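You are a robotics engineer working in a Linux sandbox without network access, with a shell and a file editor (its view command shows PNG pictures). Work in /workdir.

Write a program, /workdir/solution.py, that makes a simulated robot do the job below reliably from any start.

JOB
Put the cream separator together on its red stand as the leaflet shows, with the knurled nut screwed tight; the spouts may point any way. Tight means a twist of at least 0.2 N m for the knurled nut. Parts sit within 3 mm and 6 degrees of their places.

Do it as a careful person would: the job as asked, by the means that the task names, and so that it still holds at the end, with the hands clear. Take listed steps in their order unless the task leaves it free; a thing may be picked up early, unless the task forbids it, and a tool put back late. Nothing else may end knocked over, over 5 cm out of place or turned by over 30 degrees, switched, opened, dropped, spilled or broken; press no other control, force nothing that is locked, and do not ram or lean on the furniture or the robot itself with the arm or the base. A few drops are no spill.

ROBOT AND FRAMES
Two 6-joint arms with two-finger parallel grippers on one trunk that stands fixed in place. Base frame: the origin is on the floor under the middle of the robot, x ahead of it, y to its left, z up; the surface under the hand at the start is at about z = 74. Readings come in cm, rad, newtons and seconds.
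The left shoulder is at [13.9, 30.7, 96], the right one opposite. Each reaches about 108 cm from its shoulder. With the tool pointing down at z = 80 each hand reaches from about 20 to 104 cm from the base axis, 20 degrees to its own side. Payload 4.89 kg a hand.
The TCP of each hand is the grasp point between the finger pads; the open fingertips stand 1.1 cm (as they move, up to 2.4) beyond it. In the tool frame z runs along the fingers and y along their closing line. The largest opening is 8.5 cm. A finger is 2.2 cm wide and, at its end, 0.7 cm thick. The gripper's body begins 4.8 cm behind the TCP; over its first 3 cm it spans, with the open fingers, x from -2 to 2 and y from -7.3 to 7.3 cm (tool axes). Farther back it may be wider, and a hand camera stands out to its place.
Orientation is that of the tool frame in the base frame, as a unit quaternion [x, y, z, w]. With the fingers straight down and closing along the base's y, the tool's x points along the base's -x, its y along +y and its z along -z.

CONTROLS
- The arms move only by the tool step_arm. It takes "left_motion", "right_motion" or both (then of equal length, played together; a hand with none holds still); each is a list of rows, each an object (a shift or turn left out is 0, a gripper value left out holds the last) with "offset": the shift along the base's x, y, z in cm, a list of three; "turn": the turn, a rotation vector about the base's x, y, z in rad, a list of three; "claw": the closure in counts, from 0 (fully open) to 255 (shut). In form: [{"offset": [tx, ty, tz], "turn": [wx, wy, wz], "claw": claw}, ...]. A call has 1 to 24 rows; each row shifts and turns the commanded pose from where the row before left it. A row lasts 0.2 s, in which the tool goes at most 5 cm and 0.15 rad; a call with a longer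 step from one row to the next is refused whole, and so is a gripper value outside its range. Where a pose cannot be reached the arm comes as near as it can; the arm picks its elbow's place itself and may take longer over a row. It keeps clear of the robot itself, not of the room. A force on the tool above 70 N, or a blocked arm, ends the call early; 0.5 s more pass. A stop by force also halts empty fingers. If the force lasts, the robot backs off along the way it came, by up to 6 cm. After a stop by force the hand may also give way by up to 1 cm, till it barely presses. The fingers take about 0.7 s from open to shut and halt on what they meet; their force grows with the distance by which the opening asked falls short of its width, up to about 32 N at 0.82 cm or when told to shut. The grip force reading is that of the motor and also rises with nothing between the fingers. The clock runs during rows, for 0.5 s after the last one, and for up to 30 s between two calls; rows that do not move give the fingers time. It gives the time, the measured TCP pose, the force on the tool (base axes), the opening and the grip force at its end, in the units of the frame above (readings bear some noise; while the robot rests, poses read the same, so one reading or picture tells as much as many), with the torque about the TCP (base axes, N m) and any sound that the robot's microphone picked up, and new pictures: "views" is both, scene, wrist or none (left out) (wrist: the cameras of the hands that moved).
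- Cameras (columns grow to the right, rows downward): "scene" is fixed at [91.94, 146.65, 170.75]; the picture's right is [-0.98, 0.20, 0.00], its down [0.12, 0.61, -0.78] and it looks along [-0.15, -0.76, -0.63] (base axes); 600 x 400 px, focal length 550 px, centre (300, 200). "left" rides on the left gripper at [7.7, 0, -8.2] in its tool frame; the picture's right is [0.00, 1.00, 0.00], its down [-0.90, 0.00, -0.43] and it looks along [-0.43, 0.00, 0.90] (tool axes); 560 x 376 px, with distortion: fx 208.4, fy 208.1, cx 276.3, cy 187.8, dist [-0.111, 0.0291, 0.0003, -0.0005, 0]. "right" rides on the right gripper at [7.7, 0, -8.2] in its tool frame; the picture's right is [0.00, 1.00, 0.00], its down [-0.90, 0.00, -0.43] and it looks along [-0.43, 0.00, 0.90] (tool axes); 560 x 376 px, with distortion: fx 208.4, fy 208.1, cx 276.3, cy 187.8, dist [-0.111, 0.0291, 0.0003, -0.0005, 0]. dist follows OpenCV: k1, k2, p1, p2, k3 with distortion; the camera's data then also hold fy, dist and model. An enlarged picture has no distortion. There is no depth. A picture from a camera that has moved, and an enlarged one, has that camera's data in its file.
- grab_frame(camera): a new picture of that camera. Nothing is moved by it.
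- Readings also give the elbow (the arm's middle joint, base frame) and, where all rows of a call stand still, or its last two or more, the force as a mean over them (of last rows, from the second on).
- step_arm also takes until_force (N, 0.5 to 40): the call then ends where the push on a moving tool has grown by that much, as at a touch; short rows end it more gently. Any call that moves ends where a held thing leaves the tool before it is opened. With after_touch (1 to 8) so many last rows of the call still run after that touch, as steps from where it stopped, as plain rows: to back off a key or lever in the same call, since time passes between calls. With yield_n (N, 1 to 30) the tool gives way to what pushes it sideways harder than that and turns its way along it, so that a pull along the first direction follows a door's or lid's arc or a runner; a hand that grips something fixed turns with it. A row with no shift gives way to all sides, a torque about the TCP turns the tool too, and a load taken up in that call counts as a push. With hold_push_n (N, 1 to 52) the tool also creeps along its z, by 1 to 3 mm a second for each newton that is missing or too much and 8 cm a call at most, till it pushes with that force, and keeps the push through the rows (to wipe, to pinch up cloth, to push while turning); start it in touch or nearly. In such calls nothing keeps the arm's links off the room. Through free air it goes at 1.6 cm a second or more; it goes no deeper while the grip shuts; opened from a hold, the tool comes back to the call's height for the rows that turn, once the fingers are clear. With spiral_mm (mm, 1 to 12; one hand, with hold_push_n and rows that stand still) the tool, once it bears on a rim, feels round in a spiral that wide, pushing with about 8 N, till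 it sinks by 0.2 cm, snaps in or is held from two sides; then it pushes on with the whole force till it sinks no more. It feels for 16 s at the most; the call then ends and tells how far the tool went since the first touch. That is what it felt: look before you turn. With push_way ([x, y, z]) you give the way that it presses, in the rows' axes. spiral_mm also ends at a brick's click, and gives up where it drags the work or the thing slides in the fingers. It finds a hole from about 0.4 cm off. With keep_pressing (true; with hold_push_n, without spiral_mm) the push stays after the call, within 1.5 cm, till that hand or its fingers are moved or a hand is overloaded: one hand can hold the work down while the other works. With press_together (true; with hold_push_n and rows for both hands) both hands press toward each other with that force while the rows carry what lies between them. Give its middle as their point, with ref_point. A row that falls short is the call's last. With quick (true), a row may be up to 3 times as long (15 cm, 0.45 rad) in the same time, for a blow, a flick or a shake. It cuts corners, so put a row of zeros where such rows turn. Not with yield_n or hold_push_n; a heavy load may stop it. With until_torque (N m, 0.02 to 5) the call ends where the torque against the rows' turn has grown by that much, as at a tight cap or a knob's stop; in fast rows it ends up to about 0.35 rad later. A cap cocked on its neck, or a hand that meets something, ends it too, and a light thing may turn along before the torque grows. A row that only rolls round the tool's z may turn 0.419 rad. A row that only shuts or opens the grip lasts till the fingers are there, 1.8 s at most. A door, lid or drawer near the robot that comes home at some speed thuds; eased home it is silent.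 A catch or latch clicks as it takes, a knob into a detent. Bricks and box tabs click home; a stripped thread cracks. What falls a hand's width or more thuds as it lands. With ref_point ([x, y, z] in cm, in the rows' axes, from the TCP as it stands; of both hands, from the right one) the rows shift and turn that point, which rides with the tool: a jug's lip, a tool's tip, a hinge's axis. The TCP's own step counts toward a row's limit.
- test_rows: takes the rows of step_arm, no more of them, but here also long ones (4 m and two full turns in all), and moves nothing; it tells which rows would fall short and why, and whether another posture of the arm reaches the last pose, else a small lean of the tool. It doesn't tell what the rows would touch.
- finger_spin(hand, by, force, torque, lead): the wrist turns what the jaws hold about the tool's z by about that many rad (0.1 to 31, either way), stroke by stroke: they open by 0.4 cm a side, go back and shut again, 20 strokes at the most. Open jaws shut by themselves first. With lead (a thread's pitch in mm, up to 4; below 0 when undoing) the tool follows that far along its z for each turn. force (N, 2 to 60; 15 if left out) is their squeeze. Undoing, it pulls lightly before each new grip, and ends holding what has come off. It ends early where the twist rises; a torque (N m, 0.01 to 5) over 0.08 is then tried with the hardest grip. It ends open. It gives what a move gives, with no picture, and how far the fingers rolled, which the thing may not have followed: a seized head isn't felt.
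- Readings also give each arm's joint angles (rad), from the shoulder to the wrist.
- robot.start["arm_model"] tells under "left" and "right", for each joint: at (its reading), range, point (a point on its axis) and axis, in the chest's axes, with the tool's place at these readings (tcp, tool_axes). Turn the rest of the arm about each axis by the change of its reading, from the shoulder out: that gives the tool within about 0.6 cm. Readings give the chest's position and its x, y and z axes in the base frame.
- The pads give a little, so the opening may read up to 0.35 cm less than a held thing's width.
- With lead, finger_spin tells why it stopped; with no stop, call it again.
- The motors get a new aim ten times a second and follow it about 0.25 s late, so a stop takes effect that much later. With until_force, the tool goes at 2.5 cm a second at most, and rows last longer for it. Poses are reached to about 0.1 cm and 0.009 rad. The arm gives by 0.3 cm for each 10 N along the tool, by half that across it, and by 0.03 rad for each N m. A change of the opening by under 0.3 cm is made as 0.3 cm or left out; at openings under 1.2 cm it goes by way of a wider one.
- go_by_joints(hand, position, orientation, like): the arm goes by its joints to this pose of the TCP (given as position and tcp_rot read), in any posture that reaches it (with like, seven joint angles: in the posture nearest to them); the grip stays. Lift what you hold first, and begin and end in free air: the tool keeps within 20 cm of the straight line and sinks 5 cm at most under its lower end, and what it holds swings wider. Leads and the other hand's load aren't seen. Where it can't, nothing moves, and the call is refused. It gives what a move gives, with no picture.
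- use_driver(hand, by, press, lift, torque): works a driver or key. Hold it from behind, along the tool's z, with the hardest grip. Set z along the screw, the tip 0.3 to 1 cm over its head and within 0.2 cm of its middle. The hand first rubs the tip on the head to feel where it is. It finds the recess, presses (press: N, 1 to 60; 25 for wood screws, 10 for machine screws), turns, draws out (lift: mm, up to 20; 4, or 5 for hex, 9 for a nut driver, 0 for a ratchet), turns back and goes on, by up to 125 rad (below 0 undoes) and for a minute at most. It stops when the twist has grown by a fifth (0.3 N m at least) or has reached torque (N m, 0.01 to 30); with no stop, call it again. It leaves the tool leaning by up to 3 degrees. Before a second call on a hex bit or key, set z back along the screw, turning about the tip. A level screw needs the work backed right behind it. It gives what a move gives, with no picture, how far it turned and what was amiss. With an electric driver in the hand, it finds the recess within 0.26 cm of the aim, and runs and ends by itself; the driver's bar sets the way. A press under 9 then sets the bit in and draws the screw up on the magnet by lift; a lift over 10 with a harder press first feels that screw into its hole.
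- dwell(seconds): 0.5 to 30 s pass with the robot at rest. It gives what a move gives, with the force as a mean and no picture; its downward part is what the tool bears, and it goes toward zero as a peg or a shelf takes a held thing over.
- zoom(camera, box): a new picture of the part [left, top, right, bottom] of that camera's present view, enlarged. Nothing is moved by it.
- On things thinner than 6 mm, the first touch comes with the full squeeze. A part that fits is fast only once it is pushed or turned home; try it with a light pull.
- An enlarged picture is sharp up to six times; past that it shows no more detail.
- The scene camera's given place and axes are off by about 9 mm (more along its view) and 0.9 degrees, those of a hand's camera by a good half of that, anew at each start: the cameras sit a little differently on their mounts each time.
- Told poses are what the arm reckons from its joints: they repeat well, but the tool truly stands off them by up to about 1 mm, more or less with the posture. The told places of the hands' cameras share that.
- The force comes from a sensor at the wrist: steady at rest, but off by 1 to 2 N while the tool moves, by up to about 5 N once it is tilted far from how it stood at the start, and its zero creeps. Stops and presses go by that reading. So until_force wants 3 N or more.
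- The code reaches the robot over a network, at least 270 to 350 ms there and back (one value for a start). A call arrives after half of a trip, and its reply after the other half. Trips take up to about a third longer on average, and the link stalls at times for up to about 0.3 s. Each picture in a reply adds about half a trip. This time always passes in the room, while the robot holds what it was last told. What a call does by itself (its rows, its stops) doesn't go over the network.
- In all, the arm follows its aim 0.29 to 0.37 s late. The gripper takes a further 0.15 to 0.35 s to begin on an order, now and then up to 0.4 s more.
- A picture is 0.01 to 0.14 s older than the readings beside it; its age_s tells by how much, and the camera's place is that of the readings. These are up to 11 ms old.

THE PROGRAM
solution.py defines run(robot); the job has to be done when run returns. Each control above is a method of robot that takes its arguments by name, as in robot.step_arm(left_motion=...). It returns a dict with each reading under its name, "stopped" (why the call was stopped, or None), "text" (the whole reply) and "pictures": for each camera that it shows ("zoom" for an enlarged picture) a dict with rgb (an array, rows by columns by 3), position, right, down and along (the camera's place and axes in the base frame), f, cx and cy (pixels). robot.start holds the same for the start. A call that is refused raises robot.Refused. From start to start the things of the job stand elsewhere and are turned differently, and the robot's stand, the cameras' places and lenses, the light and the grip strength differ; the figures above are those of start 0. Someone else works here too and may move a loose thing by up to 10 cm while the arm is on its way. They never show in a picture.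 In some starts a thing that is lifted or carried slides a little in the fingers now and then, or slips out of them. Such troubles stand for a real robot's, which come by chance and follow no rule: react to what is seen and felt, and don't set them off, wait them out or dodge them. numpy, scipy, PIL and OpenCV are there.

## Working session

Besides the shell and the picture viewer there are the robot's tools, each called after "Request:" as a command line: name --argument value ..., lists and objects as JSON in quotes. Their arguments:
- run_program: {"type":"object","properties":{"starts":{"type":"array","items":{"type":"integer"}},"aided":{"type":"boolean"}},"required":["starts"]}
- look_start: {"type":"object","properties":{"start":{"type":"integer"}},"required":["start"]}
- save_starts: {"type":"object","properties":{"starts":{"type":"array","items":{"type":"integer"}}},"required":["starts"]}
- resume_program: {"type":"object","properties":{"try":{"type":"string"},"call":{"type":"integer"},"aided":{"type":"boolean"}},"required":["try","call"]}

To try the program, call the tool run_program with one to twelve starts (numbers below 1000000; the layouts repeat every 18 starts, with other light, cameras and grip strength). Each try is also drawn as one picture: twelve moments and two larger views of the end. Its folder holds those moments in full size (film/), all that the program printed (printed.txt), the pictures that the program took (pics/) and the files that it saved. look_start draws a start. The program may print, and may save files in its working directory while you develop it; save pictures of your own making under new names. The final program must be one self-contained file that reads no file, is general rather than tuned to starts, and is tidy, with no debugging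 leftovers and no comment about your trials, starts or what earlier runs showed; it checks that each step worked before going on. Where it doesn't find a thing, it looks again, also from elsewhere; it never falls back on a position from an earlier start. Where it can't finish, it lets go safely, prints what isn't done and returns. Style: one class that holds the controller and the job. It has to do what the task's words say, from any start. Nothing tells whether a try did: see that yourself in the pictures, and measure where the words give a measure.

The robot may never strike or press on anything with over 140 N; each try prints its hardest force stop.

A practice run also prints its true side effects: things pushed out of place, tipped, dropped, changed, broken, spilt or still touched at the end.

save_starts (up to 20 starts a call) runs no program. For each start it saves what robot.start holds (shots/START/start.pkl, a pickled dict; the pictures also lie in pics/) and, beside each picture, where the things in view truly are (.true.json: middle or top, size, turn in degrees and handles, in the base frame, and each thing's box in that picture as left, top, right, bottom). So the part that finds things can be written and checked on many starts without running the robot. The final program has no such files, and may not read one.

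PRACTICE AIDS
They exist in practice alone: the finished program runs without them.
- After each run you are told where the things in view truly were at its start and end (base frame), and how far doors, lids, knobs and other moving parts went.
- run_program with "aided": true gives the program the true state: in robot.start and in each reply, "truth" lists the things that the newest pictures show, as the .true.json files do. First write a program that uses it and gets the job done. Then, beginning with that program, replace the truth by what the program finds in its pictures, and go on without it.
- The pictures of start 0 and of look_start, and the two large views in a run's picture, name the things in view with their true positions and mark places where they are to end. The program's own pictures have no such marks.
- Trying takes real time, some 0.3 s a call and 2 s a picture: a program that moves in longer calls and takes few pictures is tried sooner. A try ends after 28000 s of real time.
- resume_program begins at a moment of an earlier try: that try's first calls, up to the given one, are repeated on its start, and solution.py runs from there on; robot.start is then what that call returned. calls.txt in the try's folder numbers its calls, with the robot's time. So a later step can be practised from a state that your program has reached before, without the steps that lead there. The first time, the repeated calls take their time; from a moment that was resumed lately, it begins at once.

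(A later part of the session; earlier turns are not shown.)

View /workdir/tmp/a.png

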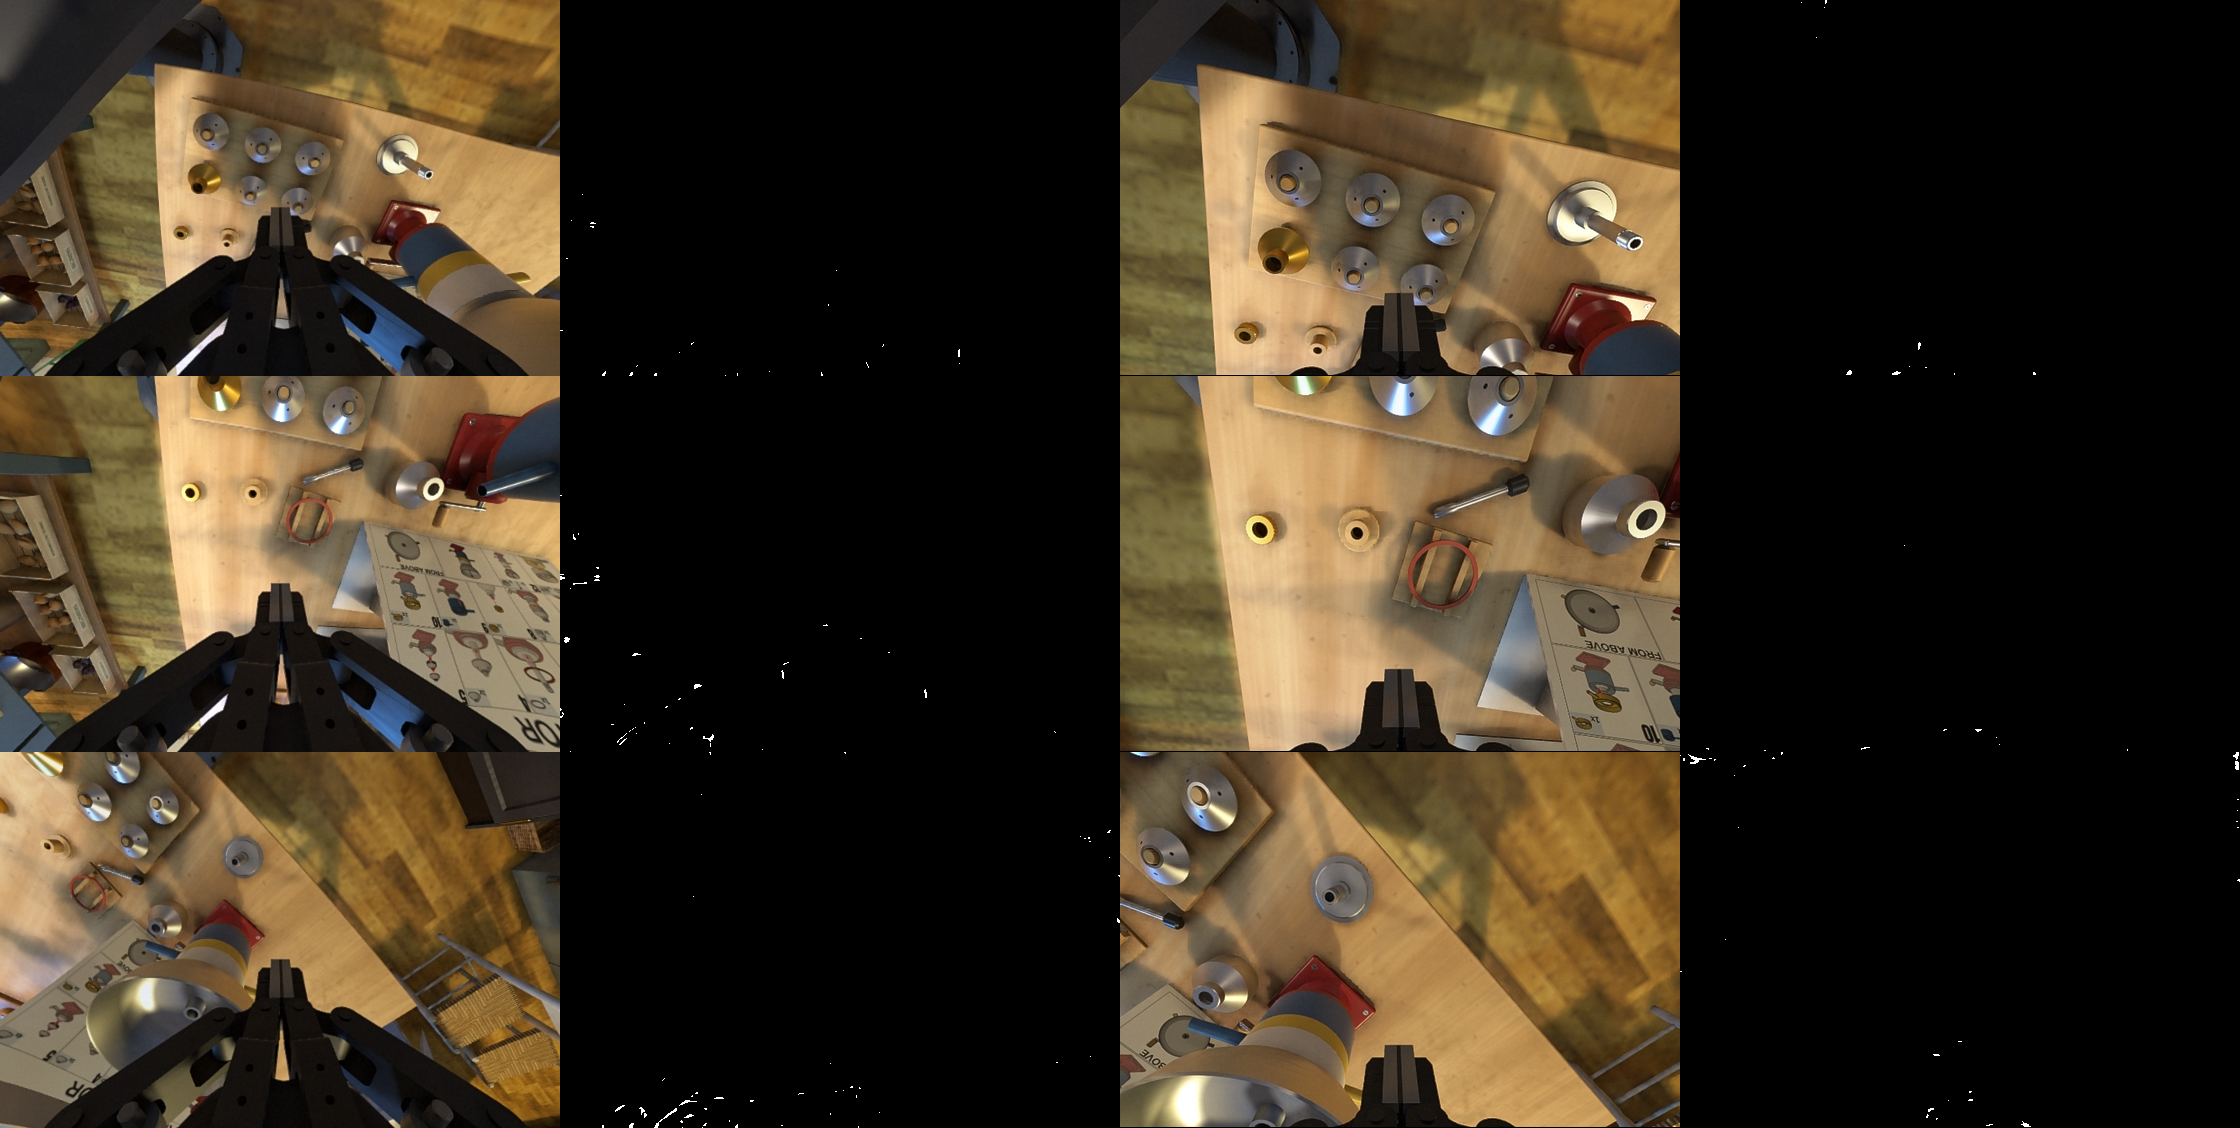

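Request:
run_program --starts '[8,0,3,12,7,2,1,13,4,15,17,9]' --aided true

```text
start 8: the program ran to its end; ended at 468 s after 250 calls; force stops 0; side effects: none; picture: runs/030_start8/film.png
truly, at the start (base frame, cm): bowl bottom middle [50.4, 30.8, 78.6], turned -118.0 degrees; rubber ring middle [59.0, 5.6, 76.1], turned -122.0 degrees; skimming disc middle [44.0, 21.2, 77.5], turned -135.0 degrees; skimming disc middle [37.9, 15.3, 77.5], turned -135.0 degrees; skimming disc middle [31.8, 9.3, 77.5], turned -135.0 degrees; skimming disc middle [49.9, 15.2, 77.5], turned -135.0 degrees; skimming disc middle [43.9, 9.2, 77.5], turned -135.0 degrees; necked disc middle [37.8, 3.3, 78.2], turned -135.0 degrees; bowl hood middle [61.7, 22.2, 77.6], turned -124.0 degrees; skim milk spout middle [111.0, 48.1, 77.5], turned -135.0 degrees; cream spout middle [87.6, 45.2, 75.6], turned 45.0 degrees; float chamber middle [75.1, 52.9, 76.3], turned -126.0 degrees; float middle [65.8, 41.9, 75.4], turned -118.0 degrees; milk tank middle [93.3, 65.1, 77.9], turned -138.0 degrees; tap plug middle [49.8, 0.4, 79.5], turned -121.0 degrees; knurled nut middle [61.6, -13.6, 74.6], turned -99.0 degrees
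truly, at the end (base frame, cm): bowl bottom middle [50.4, 30.8, 78.6], turned -118.0 degrees; rubber ring middle [59.0, 5.6, 76.1], turned -122.0 degrees; skimming disc middle [44.0, 21.2, 77.5], turned -135.0 degrees; skimming disc middle [37.9, 15.3, 77.5], turned -135.0 degrees; skimming disc middle [31.8, 9.3, 77.5], turned -135.0 degrees; skimming disc middle [49.9, 15.2, 77.5], turned -135.0 degrees; skimming disc middle [43.9, 9.2, 77.5], turned -135.0 degrees; necked disc middle [37.8, 3.3, 78.2], turned -135.0 degrees; bowl hood middle [61.7, 22.2, 77.6], turned -124.0 degrees; skim milk spout middle [68.1, 30.4, 85.6], turned -121.0 degrees; cream spout middle [71.4, 34.5, 90.1], turned 43.0 degrees; float chamber middle [69.6, 32.8, 93.4], turned -106.0 degrees; milk tank middle [69.6, 32.8, 99.0], turned -137.0 degrees; tap plug middle [69.6, 32.8, 101.0], turned -108.0 degrees; knurled nut middle [61.6, -13.6, 74.6], turned -99.0 degrees
Trying again: the milk tank slipped from the fingers
Trying again: the tap plug slipped from the fingers
Trying again: the tap plug slipped from the fingers
Trying again: the tap plug slipped from the fingers
The separator is put together.

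start 0: the program ran to its end; ended at 403 s after 196 calls; force stops 0; side effects: none; picture: runs/030_start0/film.png
truly, at the start (base frame, cm): bowl bottom middle [57.4, 40.1, 78.6], turned -145.0 degrees; rubber ring middle [61.5, 5.4, 76.1], turned -134.0 degrees; skimming disc middle [42.2, 26.6, 77.5], turned -135.0 degrees; skimming disc middle [36.2, 20.6, 77.5], turned -135.0 degrees; skimming disc middle [30.2, 14.5, 77.5], turned -135.0 degrees; skimming disc middle [48.2, 20.7, 77.5], turned -135.0 degrees; skimming disc middle [42.2, 14.6, 77.5], turned -135.0 degrees; necked disc middle [36.3, 8.6, 78.2], turned -135.0 degrees; bowl hood middle [62.9, 21.2, 77.6], turned -120.0 degrees; skim milk spout middle [108.9, 44.1, 77.5], turned -140.0 degrees; cream spout middle [85.5, 40.4, 75.6], turned 42.0 degrees; float chamber middle [77.0, 56.8, 76.3], turned -142.0 degrees; float middle [66.0, 44.8, 75.4], turned -146.0 degrees; milk tank middle [90.5, 67.5, 77.9], turned -135.0 degrees; tap plug middle [49.9, 0.2, 79.5], turned -109.0 degrees; knurled nut middle [59.0, -7.2, 74.6], turned -169.0 degrees
truly, at the end (base frame, cm): bowl bottom middle [57.4, 40.1, 78.6], turned -145.0 degrees; rubber ring middle [61.5, 5.4, 76.1], turned -134.0 degrees; skimming disc middle [42.2, 26.6, 77.5], turned -135.0 degrees; skimming disc middle [36.2, 20.6, 77.5], turned -135.0 degrees; skimming disc middle [30.2, 14.5, 77.5], turned -135.0 degrees; skimming disc middle [48.2, 20.7, 77.5], turned -135.0 degrees; skimming disc middle [42.2, 14.6, 77.5], turned -135.0 degrees; necked disc middle [36.3, 8.6, 78.2], turned -135.0 degrees; bowl hood middle [62.9, 21.2, 77.6], turned -120.0 degrees; skim milk spout middle [67.9, 30.5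, 85.6], turned -126.0 degrees; cream spout middle [71.4, 34.6, 90.1], turned 42.0 degrees; float chamber middle [69.5, 32.9, 93.4], turned -159.0 degrees; milk tank middle [69.4, 32.8, 99.0], turned -134.0 degrees; tap plug middle [69.4, 32.9, 101.1], turned -87.0 degrees; knurled nut middle [59.0, -7.2, 74.6], turned -169.0 degrees
Trying again: the tap plug slipped from the fingers
Trying again: the tap plug slipped from the fingers
The separator is put together.

start 3: the program ran to its end; ended at 768 s after 307 calls; force stops 0; side effects: sep plug on the floor; picture: runs/030_start3/film.png
truly, at the start (base frame, cm): bowl bottom middle [60.6, -14.4, 78.6], turned -174.0 degrees; rubber ring middle [46.9, -34.3, 76.1], turned 175.0 degrees; skimming disc middle [48.5, -14.4, 77.5], turned 174.0 degrees; skimming disc middle [40.1, -13.5, 77.5], turned 174.0 degrees; skimming disc middle [31.6, -12.7, 77.5], turned 174.0 degrees; skimming disc middle [47.7, -22.8, 77.5], turned 174.0 degrees; skimming disc middle [39.3, -22.0, 77.5], turned 174.0 degrees; necked disc middle [30.8, -21.2, 78.2], turned 174.0 degrees; bowl hood middle [59.8, -34.0, 77.6], turned -157.0 degrees; skim milk spout middle [109.6, -50.7, 77.5], turned 176.0 degrees; cream spout middle [91.8, -32.7, 75.6], turned 7.0 degrees; float chamber middle [93.4, -14.8, 76.3], turned -174.0 degrees; float middle [77.4, -16.2, 75.4], turned -147.0 degrees; milk tank middle [111.6, -21.3, 77.9], turned 176.0 degrees; tap plug middle [33.9, -40.8, 79.5], turned -158.0 degrees; knurled nut middle [39.8, -51.5, 74.6], turned 150.0 degrees
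truly, at the end (base frame, cm): bowl bottom middle [60.6, -14.4, 78.6], turned -174.0 degrees; rubber ring middle [46.9, -34.3, 76.1], turned 175.0 degrees; skimming disc middle [48.5, -14.4, 77.5], turned 174.0 degrees; skimming disc middle [40.1, -13.5, 77.5], turned 174.0 degrees; skimming disc middle [31.6, -12.7, 77.5], turned 174.0 degrees; skimming disc middle [47.7, -22.8, 77.5], turned 174.0 degrees; skimming disc middle [39.3, -22.0, 77.5], turned 174.0 degrees; necked disc middle [30.8, -21.2, 78.2], turned 174.0 degrees; bowl hood middle [59.8, -34.0, 77.6], turned -157.0 degrees; skim milk spout middle [71.0, -23.5, 85.6], turned 121.0 degrees; cream spout middle [74.7, -25.1, 90.1], turned 23.0 degrees; float chamber middle [72.4, -26.1, 93.4], turned -160.0 degrees; float middle [72.5, -26.0, 94.0], turned -147.0 degrees; milk tank middle [72.5, -26.1, 99.0], turned 176.0 degrees; tap plug middle [32.4, -54.2, 0.8], turned -93.0 degrees; knurled nut middle [39.8, -51.5, 74.6], turned 150.0 degrees
Trying again: the tap plug slipped from the fingers
Trying again: there is no clear way for the right hand
Trying again: there is no clear way for the right hand
Trying again: there is no clear way for the right hand
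Trying again: there is no clear way for the right hand
Trying again: there is no clear way for the right hand
Trying again: there is no clear way for the right hand
Trying again: there is no clear way for the right hand
The separator is put together.

start 12: the program ran to its end; ended at 629 s after 283 calls; force stops 0; side effects: none; picture: runs/030_start12/film.png
truly, at the start (base frame, cm): bowl bottom middle [53.6, 36.7, 78.6], turned -155.0 degrees; rubber ring middle [59.9, 4.0, 76.1], turned -146.0 degrees; skimming disc middle [44.7, 23.4, 77.5], turned -139.0 degrees; skimming disc middle [38.2, 17.9, 77.5], turned -139.0 degrees; skimming disc middle [31.8, 12.3, 77.5], turned -139.0 degrees; skimming disc middle [50.2, 17.0, 77.5], turned -139.0 degrees; skimming disc middle [43.8, 11.4, 77.5], turned -139.0 degrees; necked disc middle [37.4, 5.9, 78.2], turned -139.0 degrees; bowl hood middle [65.5, 20.5, 77.6], turned -155.0 degrees; skim milk spout middle [110.3, 47.4, 77.5], turned -138.0 degrees; cream spout middle [86.6, 43.1, 75.6], turned 48.0 degrees; float chamber middle [75.2, 53.5, 76.3], turned -152.0 degrees; float middle [68.2, 43.2, 75.4], turned -126.0 degrees; milk tank middle [91.4, 67.9, 77.9], turned -131.0 degrees; tap plug middle [50.7, -0.1, 79.5], turned -132.0 degrees; knurled nut middle [44.0, -8.0, 74.6], turned -142.0 degrees
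truly, at the end (base frame, cm): bowl bottom middle [53.6, 36.7, 78.6], turned -155.0 degrees; rubber ring middle [59.9, 4.0, 76.1], turned -146.0 degrees; skimming disc middle [44.7, 23.4, 77.5], turned -139.0 degrees; skimming disc middle [38.2, 17.9, 77.5], turned -139.0 degrees; skimming disc middle [31.8, 12.3, 77.5], turned -139.0 degrees; skimming disc middle [50.2, 17.0, 77.5], turned -139.0 degrees; skimming disc middle [43.8, 11.4, 77.5], turned -139.0 degrees; necked disc middle [37.4, 5.9, 78.2], turned -139.0 degrees; bowl hood middle [65.5, 20.5, 77.6], turned -155.0 degrees; skim milk spout middle [68.8, 30.0, 85.6], turned -108.0 degrees; cream spout middle [70.9, 34.9, 90.1], turned 61.0 degrees; float chamber middle [69.5, 32.8, 93.4], turned -166.0 degrees; milk tank middle [69.5, 32.7, 99.0], turned -126.0 degrees; tap plug middle [69.4, 32.8, 101.1], turned 123.0 degrees; knurled nut middle [44.0, -8.0, 74.6], turned -142.0 degrees
Trying again: the tap plug slipped from the fingers
Trying again: the tap plug slipped from the fingers
The separator is put together.

start 7: the program ran to its end; ended at 771 s after 319 calls; force stops 0; side effects: none; picture: runs/030_start7/film.png
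truly, at the start (base frame, cm): bowl bottom middle [58.6, -11.2, 78.6], turned -172.0 degrees; rubber ring middle [45.9, -36.6, 76.1], turned -178.0 degrees; skimming disc middle [43.5, -13.1, 77.5], turned -180.0 degrees; skimming disc middle [35.0, -13.1, 77.5], turned -180.0 degrees; skimming disc middle [26.5, -13.1, 77.5], turned -180.0 degrees; skimming disc middle [43.6, -21.6, 77.5], turned -180.0 degrees; skimming disc middle [35.1, -21.6, 77.5], turned -180.0 degrees; necked disc middle [26.6, -21.6, 78.2], turned -180.0 degrees; bowl hood middle [56.7, -24.5, 77.6], turned -151.0 degrees; skim milk spout middle [108.5, -51.9, 77.5], turned -159.0 degrees; cream spout middle [93.0, -32.2, 75.6], turned -6.0 degrees; float chamber middle [92.1, -14.0, 76.3], turned -169.0 degrees; float middle [78.6, -9.8, 75.4], turned -179.0 degrees; milk tank middle [111.4, -21.5, 77.9], turned -177.0 degrees; tap plug middle [31.8, -31.2, 79.5], turned 159.0 degrees; knurled nut middle [35.8, -49.7, 74.6], turned -144.0 degrees
truly, at the end (base frame, cm): bowl bottom middle [58.6, -11.2, 78.6], turned -172.0 degrees; rubber ring middle [45.9, -36.6, 76.1], turned -178.0 degrees; skimming disc middle [43.5, -13.1, 77.5], turned -180.0 degrees; skimming disc middle [35.0, -13.1, 77.5], turned -180.0 degrees; skimming disc middle [26.5, -13.1, 77.5], turned -180.0 degrees; skimming disc middle [43.6, -21.6, 77.5], turned -180.0 degrees; skimming disc middle [35.1, -21.6, 77.5], turned -180.0 degrees; necked disc middle [26.6, -21.6, 78.2], turned -180.0 degrees; bowl hood middle [56.7, -24.5, 77.6], turned -151.0 degrees; skim milk spout middle [71.0, -23.4, 85.6], turned 120.0 degrees; cream spout middle [74.9, -26.2, 90.1], turned -6.0 degrees; float chamber middle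 [72.4, -26.0, 93.4], turned 175.0 degrees; float middle [72.5, -26.0, 94.0], turned -180.0 degrees; milk tank middle [72.5, -26.0, 99.0], turned -180.0 degrees; tap plug middle [29.7, -26.9, 74.8], turned -84.0 degrees; knurled nut middle [35.8, -49.7, 74.6], turned -144.0 degrees
Trying again: the tap plug slipped from the fingers
Trying again: the tap plug is out of reach
Trying again: there is no clear way for the right hand
Trying again: there is no clear way for the right hand
Trying again: there is no clear way for the right hand
Trying again: there is no clear way for the right hand
Trying again: there is no clear way for the right hand
Trying again: there is no clear way for the right hand
The separator is put together.

start 2: the program ran to its end; ended at 388 s after 187 calls; force stops 0; side effects: none; picture: runs/030_start2/film.png
truly, at the start (base frame, cm): bowl bottom middle [52.1, 33.4, 78.6], turned -113.0 degrees; rubber ring middle [62.0, 1.5, 76.1], turned -138.0 degrees; skimming disc middle [40.8, 23.2, 77.5], turned -138.0 degrees; skimming disc middle [34.5, 17.5, 77.5], turned -138.0 degrees; skimming disc middle [28.1, 11.9, 77.5], turned -138.0 degrees; skimming disc middle [46.5, 16.8, 77.5], turned -138.0 degrees; skimming disc middle [40.1, 11.2, 77.5], turned -138.0 degrees; necked disc middle [33.8, 5.5, 78.2], turned -138.0 degrees; bowl hood middle [59.4, 25.1, 77.6], turned -136.0 degrees; skim milk spout middle [110.3, 41.8, 77.5], turned -116.0 degrees; cream spout middle [88.1, 42.0, 75.6], turned 45.0 degrees; float chamber middle [77.0, 54.1, 76.3], turned -142.0 degrees; float middle [67.2, 46.2, 75.4], turned -131.0 degrees; milk tank middle [91.2, 67.5, 77.9], turned -136.0 degrees; tap plug middle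 [48.8, 5.0, 79.5], turned -166.0 degrees; knurled nut middle [54.7, -11.9, 74.6], turned -166.0 degrees
truly, at the end (base frame, cm): bowl bottom middle [52.1, 33.4, 78.6], turned -113.0 degrees; rubber ring middle [62.0, 1.5, 76.1], turned -138.0 degrees; skimming disc middle [40.8, 23.2, 77.5], turned -138.0 degrees; skimming disc middle [34.5, 17.5, 77.5], turned -138.0 degrees; skimming disc middle [28.1, 11.9, 77.5], turned -138.0 degrees; skimming disc middle [46.5, 16.8, 77.5], turned -138.0 degrees; skimming disc middle [40.1, 11.2, 77.5], turned -138.0 degrees; necked disc middle [33.8, 5.5, 78.2], turned -138.0 degrees; bowl hood middle [59.4, 25.1, 77.6], turned -136.0 degrees; skim milk spout middle [69.1, 30.0, 85.6], turned -100.0 degrees; cream spout middle [71.2, 34.7, 90.1], turned 47.0 degrees; float chamber middle [69.5, 32.9, 93.4], turned -126.0 degrees; milk tank middle [69.5, 32.8, 99.0], turned -133.0 degrees; tap plug middle [69.5, 32.8, 101.0], turned 171.0 degrees; knurled nut middle [54.7, -11.9, 74.6], turned -166.0 degrees
Trying again: the tap plug slipped from the fingers
Trying again: the tap plug slipped from the fingers
The separator is put together.

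start 1: the program ran to its end; ended at 1133 s after 485 calls; force stops 0; side effects: sep nut on the floor; picture: runs/030_start1/film.png
truly, at the start (base frame, cm): bowl bottom middle [54.4, 38.6, 78.6], turned -129.0 degrees; rubber ring middle [62.0, 2.9, 76.1], turned -128.0 degrees; skimming disc middle [41.3, 22.7, 77.5], turned -127.0 degrees; skimming disc middle [36.1, 15.9, 77.5], turned -127.0 degrees; skimming disc middle [31.0, 9.1, 77.5], turned -127.0 degrees; skimming disc middle [48.0, 17.5, 77.5], turned -127.0 degrees; skimming disc middle [42.9, 10.8, 77.5], turned -127.0 degrees; necked disc middle [37.7, 4.0, 78.2], turned -127.0 degrees; bowl hood middle [59.3, 27.3, 77.6], turned -137.0 degrees; skim milk spout middle [109.8, 44.3, 77.5], turned -156.0 degrees; cream spout middle [87.6, 45.2, 75.6], turned 45.0 degrees; float chamber middle [74.0, 53.7, 76.3], turned -120.0 degrees; float middle [65.7, 43.9, 75.4], turned -132.0 degrees; milk tank middle [91.7, 67.3, 77.9], turned -135.0 degrees; tap plug middle [54.5, -3.7, 79.5], turned -99.0 degrees; knurled nut middle [63.7, -13.8, 74.6], turned -97.0 degrees
truly, at the end (base frame, cm): bowl bottom middle [69.7, 32.9, 87.1], turned -129.0 degrees; rubber ring middle [62.0, 2.9, 76.1], turned -128.0 degrees; bowl hood middle [69.7, 32.8, 86.6], turned -26.0 degrees; skim milk spout middle [109.8, 44.3, 77.5], turned -156.0 degrees; cream spout middle [87.6, 45.2, 75.6], turned 45.0 degrees; float chamber middle [74.0, 53.7, 76.3], turned -120.0 degrees; milk tank middle [91.7, 67.3, 77.9], turned -135.0 degrees; tap plug middle [54.5, -3.7, 79.5], turned -99.0 degrees
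Trying again: the necked disc slipped from the fingers
Trying again: the necked disc was laid down, to take it in a better grip
Trying again: the bowl hood slipped from the fingers
Trying again: the bowl hood was laid down, to take it in a better grip
Trying again: the knurled nut slipped from the fingers
Trying again: the fingers met something over the knurled nut
Trying again: the knurled nut is not where it was
Trying again: the knurled nut is not where it was
Trying again: the knurled nut is not where it was
Trying again: the knurled nut slipped from the fingers
Trying again: the knurled nut is not where it was
Trying again: the knurled nut is not where it was
The separator is put together.

start 13: the program ran to its end; ended at 632 s after 272 calls; force stops 0; side effects: none; picture: runs/030_start13/film.png
truly, at the start (base frame, cm): bowl bottom middle [54.4, 33.2, 78.6], turned -117.0 degrees; rubber ring middle [58.8, 5.8, 76.1], turned -138.0 degrees; skimming disc middle [42.1, 20.9, 77.5], turned -134.0 degrees; skimming disc middle [36.1, 14.8, 77.5], turned -134.0 degrees; skimming disc middle [30.2, 8.7, 77.5], turned -134.0 degrees; skimming disc middle [48.2, 15.0, 77.5], turned -134.0 degrees; skimming disc middle [42.2, 8.9, 77.5], turned -134.0 degrees; necked disc middle [36.3, 2.8, 78.2], turned -134.0 degrees; bowl hood middle [65.1, 17.0, 77.6], turned -117.0 degrees; skim milk spout middle [111.2, 41.9, 77.5], turned -109.0 degrees; cream spout middle [86.0, 41.4, 75.6], turned 52.0 degrees; float chamber middle [76.8, 53.4, 76.3], turned -138.0 degrees; float middle [66.3, 45.4, 75.4], turned -162.0 degrees; milk tank middle [90.8, 67.6, 77.9], turned -131.0 degrees; tap plug middle [45.8, -1.9, 79.5], turned -139.0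 degrees; knurled nut middle [64.1, -10.5, 74.6], turned -159.0 degrees
truly, at the end (base frame, cm): bowl bottom middle [69.7, 32.9, 87.1], turned -117.0 degrees; rubber ring middle [58.6, 5.6, 76.1], turned -139.0 degrees; bowl hood middle [69.6, 32.8, 86.6], turned -29.0 degrees; skim milk spout middle [111.2, 41.9, 77.5], turned -109.0 degrees; cream spout middle [86.0, 41.4, 75.6], turned 52.0 degrees; float chamber middle [76.8, 53.4, 76.3], turned -138.0 degrees; float middle [66.3, 45.4, 75.4], turned -162.0 degrees; milk tank middle [90.8, 67.6, 77.9], turned -131.0 degrees; tap plug middle [45.8, -1.9, 79.5], turned -139.0 degrees; knurled nut middle [69.7, 32.9, 90.8], turned 135.0 degrees
Trying again: the bowl hood slipped from the fingers
Trying again: the bowl hood was laid down, to take it in a better grip
Trying again: the bowl hood was laid down, to take it in a better grip
Trying again: the knurled nut slipped from the fingers
Trying again: the knurled nut slipped from the fingers
Trying again: the knurled nut is not where it was
The separator is put together.

start 4: the program ran to its end; ended at 517 s after 229 calls; force stops 0; side effects: none; picture: runs/030_start4/film.png
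truly, at the start (base frame, cm): bowl bottom middle [60.5, -15.5, 78.6], turned -156.0 degrees; rubber ring middle [44.8, -39.7, 76.1], turned -177.0 degrees; skimming disc middle [46.6, -15.5, 77.5], turned 176.0 degrees; skimming disc middle [38.1, -14.9, 77.5], turned 176.0 degrees; skimming disc middle [29.6, -14.4, 77.5], turned 176.0 degrees; skimming disc middle [46.1, -23.9, 77.5], turned 176.0 degrees; skimming disc middle [37.6, -23.4, 77.5], turned 176.0 degrees; necked disc middle [29.1, -22.9, 78.2], turned 176.0 degrees; bowl hood middle [59.3, -30.7, 77.6], turned -178.0 degrees; skim milk spout middle [108.0, -50.8, 77.5], turned -162.0 degrees; cream spout middle [90.5, -29.3, 75.6], turned 4.0 degrees; float chamber middle [91.9, -13.5, 76.3], turned 170.0 degrees; float middle [76.7, -16.0, 75.4], turned 169.0 degrees; milk tank middle [112.1, -27.1, 77.9], turned 179.0 degrees; tap plug middle [34.8, -33.0, 79.5], turned -155.0 degrees; knurled nut middle [42.8, -58.6, 74.6], turned -176.0 degrees
truly, at the end (base frame, cm): bowl bottom middle [72.5, -26.0, 87.1], turned -71.0 degrees; rubber ring middle [44.8, -39.7, 76.1], turned -177.0 degrees; skimming disc middle [72.5, -25.9, 85.4], turned -153.0 degrees; skimming disc middle [72.6, -25.9, 86.4], turned -153.0 degrees; skimming disc middle [72.5, -25.9, 86.9], turned 172.0 degrees; skimming disc middle [72.6, -25.9, 85.0], turned 171.0 degrees; skimming disc middle [72.6, -25.9, 85.9], turned -175.0 degrees; necked disc middle [72.5, -25.9, 88.1], turned 173.0 degrees; bowl hood middle [72.6, -25.9, 86.6], turned -61.0 degrees; skim milk spout middle [108.0, -50.8, 77.5], turned -162.0 degrees; cream spout middle [90.5, -29.3, 75.6], turned 4.0 degrees; float chamber middle [91.9, -13.5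, 76.3], turned 170.0 degrees; float middle [76.7, -16.0, 75.4], turned 169.0 degrees; milk tank middle [112.1, -27.1, 77.9], turned 179.0 degrees; tap plug middle [34.8, -33.0, 79.5], turned -155.0 degrees; knurled nut middle [72.5, -26.0, 91.9], turned 86.0 degrees
Trying again: the bowl bottom slipped from the fingers
Trying again: the bowl hood slipped from the fingers
Trying again: the knurled nut slipped from the fingers
Trying again: the knurled nut is not where it was
Trying again: the knurled nut slipped from the fingers
The separator is put together.

start 15: the program ran to its end; ended at 383 s after 180 calls; force stops 0; side effects: none; picture: runs/030_start15/film.png
truly, at the start (base frame, cm): bowl bottom middle [48.2, 30.4, 78.6], turned -140.0 degrees; rubber ring middle [57.7, 6.0, 76.1], turned -135.0 degrees; skimming disc middle [42.6, 19.5, 77.5], turned -137.0 degrees; skimming disc middle [36.4, 13.7, 77.5], turned -137.0 degrees; skimming disc middle [30.2, 7.9, 77.5], turned -137.0 degrees; skimming disc middle [48.4, 13.4, 77.5], turned -137.0 degrees; skimming disc middle [42.2, 7.5, 77.5], turned -137.0 degrees; necked disc middle [36.0, 1.7, 78.2], turned -137.0 degrees; bowl hood middle [64.9, 20.2, 77.6], turned -171.0 degrees; skim milk spout middle [107.6, 42.9, 77.5], turned -139.0 degrees; cream spout middle [85.8, 43.6, 75.6], turned 66.0 degrees; float chamber middle [77.4, 58.2, 76.3], turned -131.0 degrees; float middle [57.4, 37.1, 75.4], turned -166.0 degrees; milk tank middle [95.2, 65.0, 77.9], turned -138.0 degrees; tap plug middle [53.9, -6.5, 79.5], turned -132.0 degrees; knurled nut middle [57.9, -11.2, 74.6], turned -169.0 degrees
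truly, at the end (base frame, cm): bowl bottom middle [69.6, 32.8, 87.1], turned -58.0 degrees; rubber ring middle [57.7, 6.0, 76.1], turned -135.0 degrees; bowl hood middle [69.6, 32.8, 86.6], turned -165.0 degrees; skim milk spout middle [107.6, 42.9, 77.5], turned -139.0 degrees; cream spout middle [85.8, 43.6, 75.6], turned 66.0 degrees; float chamber middle [77.4, 58.2, 76.3], turned -131.0 degrees; float middle [57.4, 37.1, 75.4], turned -166.0 degrees; milk tank middle [95.2, 65.0, 77.9], turned -138.0 degrees; tap plug middle [53.9, -6.5, 79.5], turned -132.0 degrees; knurled nut middle [69.7, 32.9, 90.8], turned 24.0 degrees
Trying again: the bowl bottom slipped from the fingers
Trying again: the knurled nut slipped from the fingers
Trying again: the knurled nut slipped from the fingers
The separator is put together.

start 17: the program ran to its end; ended at 928 s after 444 calls; force stops 0; side effects: sep top disc on the floor; picture: runs/030_start17/film.png
truly, at the start (base frame, cm): bowl bottom middle [54.9, 34.7, 78.6], turned -111.0 degrees; rubber ring middle [64.1, 3.6, 76.1], turned -109.0 degrees; skimming disc middle [42.1, 21.0, 77.5], turned -134.0 degrees; skimming disc middle [36.2, 14.8, 77.5], turned -134.0 degrees; skimming disc middle [30.4, 8.7, 77.5], turned -134.0 degrees; skimming disc middle [48.2, 15.1, 77.5], turned -134.0 degrees; skimming disc middle [42.4, 8.9, 77.5], turned -134.0 degrees; necked disc middle [36.5, 2.8, 78.2], turned -134.0 degrees; bowl hood middle [61.4, 23.1, 77.6], turned -165.0 degrees; skim milk spout middle [109.7, 48.6, 77.5], turned -133.0 degrees; cream spout middle [84.4, 42.4, 75.6], turned 37.0 degrees; float chamber middle [72.3, 54.4, 76.3], turned -130.0 degrees; float middle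 [66.8, 41.8, 75.4], turned -149.0 degrees; milk tank middle [91.9, 68.1, 77.9], turned -139.0 degrees; tap plug middle [51.3, -3.4, 79.5], turned -150.0 degrees; knurled nut middle [56.3, -10.1, 74.6], turned -156.0 degrees
truly, at the end (base frame, cm): bowl bottom middle [69.6, 32.8, 87.1], turned -111.0 degrees; rubber ring middle [64.1, 3.6, 76.1], turned -109.0 degrees; necked disc middle [64.3, -37.5, 1.8], turned -126.0 degrees; bowl hood middle [69.6, 32.8, 86.5], turned -165.0 degrees; skim milk spout middle [109.7, 48.6, 77.5], turned -133.0 degrees; cream spout middle [84.4, 42.4, 75.6], turned 37.0 degrees; float chamber middle [72.3, 54.4, 76.3], turned -130.0 degrees; float middle [66.8, 41.8, 75.4], turned -149.0 degrees; milk tank middle [91.9, 68.1, 77.9], turned -139.0 degrees; tap plug middle [51.3, -3.4, 79.5], turned -150.0 degrees; knurled nut middle [43.7, 15.8, 76.6], turned -17.0 degrees
Trying again: the necked disc slipped from the fingers
Trying again: the knurled nut slipped from the fingers
Trying again: the knurled nut is not where it was
Trying again: the knurled nut is not where it was
Trying again: the knurled nut is not where it was
Trying again: the knurled nut is not where it was
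Trying again: the knurled nut is not clearly seen
Trying again: the knurled nut is not where it was
Trying again: the knurled nut is not where it was
The separator is put together.

start 9: the program ran to its end; ended at 412 s after 193 calls; force stops 0; side effects: none; picture: runs/030_start9/film.png
truly, at the start (base frame, cm): bowl bottom middle [53.8, 35.5, 78.6], turned -150.0 degrees; rubber ring middle [56.3, 5.5, 76.1], turned -132.0 degrees; skimming disc middle [41.3, 23.8, 77.5], turned -124.0 degrees; skimming disc middle [36.5, 16.8, 77.5], turned -124.0 degrees; skimming disc middle [31.7, 9.8, 77.5], turned -124.0 degrees; skimming disc middle [48.3, 19.0, 77.5], turned -124.0 degrees; skimming disc middle [43.5, 12.0, 77.5], turned -124.0 degrees; necked disc middle [38.7, 5.0, 78.2], turned -124.0 degrees; bowl hood middle [64.4, 21.4, 77.6], turned -156.0 degrees; skim milk spout middle [110.2, 41.7, 77.5], turned -104.0 degrees; cream spout middle [85.1, 46.6, 75.6], turned 46.0 degrees; float chamber middle [72.2, 54.1, 76.3], turned -132.0 degrees; float middle [62.8, 42.4, 75.4], turned -111.0 degrees; milk tank middle [91.4, 67.2, 77.9], turned -131.0 degrees; tap plug middle [49.0, -3.2, 79.5], turned -155.0 degrees; knurled nut middle [52.7, -15.1, 74.6], turned -169.0 degrees
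truly, at the end (base frame, cm): bowl bottom middle [69.7, 32.9, 87.1], turned -150.0 degrees; rubber ring middle [56.3, 5.5, 76.1], turned -132.0 degrees; bowl hood middle [69.6, 32.8, 86.6], turned -157.0 degrees; skim milk spout middle [110.2, 41.7, 77.5], turned -104.0 degrees; cream spout middle [85.1, 46.6, 75.6], turned 46.0 degrees; float chamber middle [72.2, 54.1, 76.3], turned -132.0 degrees; float middle [62.8, 42.4, 75.4], turned -111.0 degrees; milk tank middle [91.4, 67.2, 77.9], turned -131.0 degrees; tap plug middle [49.0, -3.2, 79.5], turned -155.0 degrees; knurled nut middle [69.7, 32.9, 91.9], turned -57.0 degrees
Trying again: the skimming disc slipped from the fingers
Trying again: the knurled nut slipped from the fingers
Trying again: the knurled nut slipped from the fingers
Trying again: the knurled nut slipped from the fingers
The separator is put together.
```

```bash
cd /workdir; for n in 3 7; do echo == $n; grep -E "DROP|TOPPLE|FALLEN|SUSPECTS|PRINT|LAY|GIVEUP|grip tap|recognise|Trace|Error" runs/030_start$n/log.txt | grep -A24 -m1 "DROP tap" | cut -c1-220; done
```

```text
== 3
137   308 DROP tap plug 5 [ 33.9  -41.01 118.31]
137   308 PRINT Trying again: the tap plug slipped from the fingers
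140   312 recognise  MISSING ['tap plug']
143   317 recognise  MISSING ['tap plug']
146   321 recognise  MISSING ['tap plug']
161   344 SUSPECTS tap plug cpu 36 #2:0.33@122,-22 #5:0.33@127,-23 #11:0.30@122,-23 #1:0.25@123,-17 #0:0.25@124,-16 #4:0.23@123,-17 TRUE [ 32.4 -54.2] [-0.7, 2.2] tilt 87 yaw -93.0
161   344 PRINT Trying again: there is no clear way for the right hand
164   377 recognise  MISSING ['tap plug']
167   382 recognise  MISSING ['tap plug']
170   387 recognise  MISSING ['tap plug']
185   408 SUSPECTS tap plug cpu 32 #8:0.34@122,-23 #3:0.25@123,-17 #0:0.25@124,-16 #1:0.24@124,-16 #12:0.20@123,-17 #4:0.19@126,-20 TRUE [ 32.4 -54.2] [-0.7, 2.2] tilt 87 yaw -93.0
185   408 PRINT Trying again: there is no clear way for the right hand
188   441 recognise  MISSING ['tap plug']
191   446 recognise  MISSING ['tap plug']
194   450 recognise  MISSING ['tap plug']
209   473 SUSPECTS tap plug cpu 32 #2:0.32@122,-22 #5:0.30@123,-23 #0:0.23@124,-21 #1:0.23@124,-16 #4:0.22@125,-20 #6:0.21@123,-17 TRUE [ 32.4 -54.2] [-0.7, 2.2] tilt 87 yaw -93.0
209   473 PRINT Trying again: there is no clear way for the right hand
212   506 recognise  MISSING ['tap plug']
215   511 recognise  MISSING ['tap plug']
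218   516 recognise  MISSING ['tap plug']
233   537 SUSPECTS tap plug cpu 29 #2:0.36@122,-23 #5:0.29@123,-23 #0:0.24@124,-21 #6:0.24@123,-15 #4:0.24@125,-20 #1:0.23@124,-16 TRUE [ 32.4 -54.2] [-0.7, 2.2] tilt 87 yaw -93.0
233   537 PRINT Trying again: there is no clear way for the right hand
236   569 recognise  MISSING ['tap plug']
239   575 recognise  MISSING ['tap plug']
242   579 recognise  MISSING ['tap plug']
== 7
140   309 DROP tap plug 3 [ 32.08 -31.27 111.46]
140   309 PRINT Trying again: the tap plug slipped from the fingers
143   313 recognise  MISSING ['tap plug']
146   316 recognise  MISSING ['tap plug']
149   322 recognise  MISSING ['tap plug']
164   343 SUSPECTS tap plug cpu 36 #1:0.42@30,-27 #2:0.41@30,-27 #3:0.39@129,-22 #10:0.38@30,-27 #8:0.31@76,-15 #0:0.30@124,-20 TRUE [ 29.7 -26.9] [73.4, 76.1] tilt 87 yaw -84.0
173   387 FALLEN tap plug [ 29.84 -26.96] 3.2 [ 29.88 -26.84  75.76] low 75.00 tilt 88 q 0.52 like 0.35 TRUE [ 29.7 -26.9] [73.4, 76.1] tilt 87 yaw -84.0
173   387 PRINT Trying again: the tap plug is out of reach
176   393 recognise  MISSING ['tap plug']
179   396 recognise  MISSING ['tap plug']
182   402 recognise  MISSING ['tap plug']
197   422 SUSPECTS tap plug cpu 33 #1:0.40@30,-27 #3:0.40@30,-27 #9:0.39@30,-27 #2:0.38@130,-21 #10:0.31@30,-27 #5:0.30@22,-26 TRUE [ 29.7 -26.9] [73.4, 76.1] tilt 87 yaw -84.0
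197   422 PRINT Trying again: there is no clear way for the right hand
200   455 recognise  MISSING ['tap plug']
203   458 recognise  MISSING ['tap plug']
206   464 recognise  MISSING ['tap plug']
221   484 SUSPECTS tap plug cpu 27 #3:0.40@30,-27 #1:0.40@30,-27 #9:0.36@30,-27 #2:0.33@130,-22 #7:0.31@76,-15 #0:0.30@124,-20 TRUE [ 29.7 -26.9] [73.4, 76.1] tilt 87 yaw -84.0
221   484 PRINT Trying again: there is no clear way for the right hand
224   518 recognise  MISSING ['tap plug']
227   521 recognise  MISSING ['tap plug']
230   526 recognise  MISSING ['tap plug']
245   547 SUSPECTS tap plug cpu 28 #3:0.39@30,-27 #1:0.39@30,-27 #8:0.36@30,-27 #0:0.34@124,-20 #5:0.32@22,-26 #9:0.31@30,-27 TRUE [ 29.7 -26.9] [73.4, 76.1] tilt 87 yaw -84.0
245   547 PRINT Trying again: there is no clear way for the right hand
248   579 recognise  MISSING ['tap plug']
251   583 recognise  MISSING ['tap plug']
```

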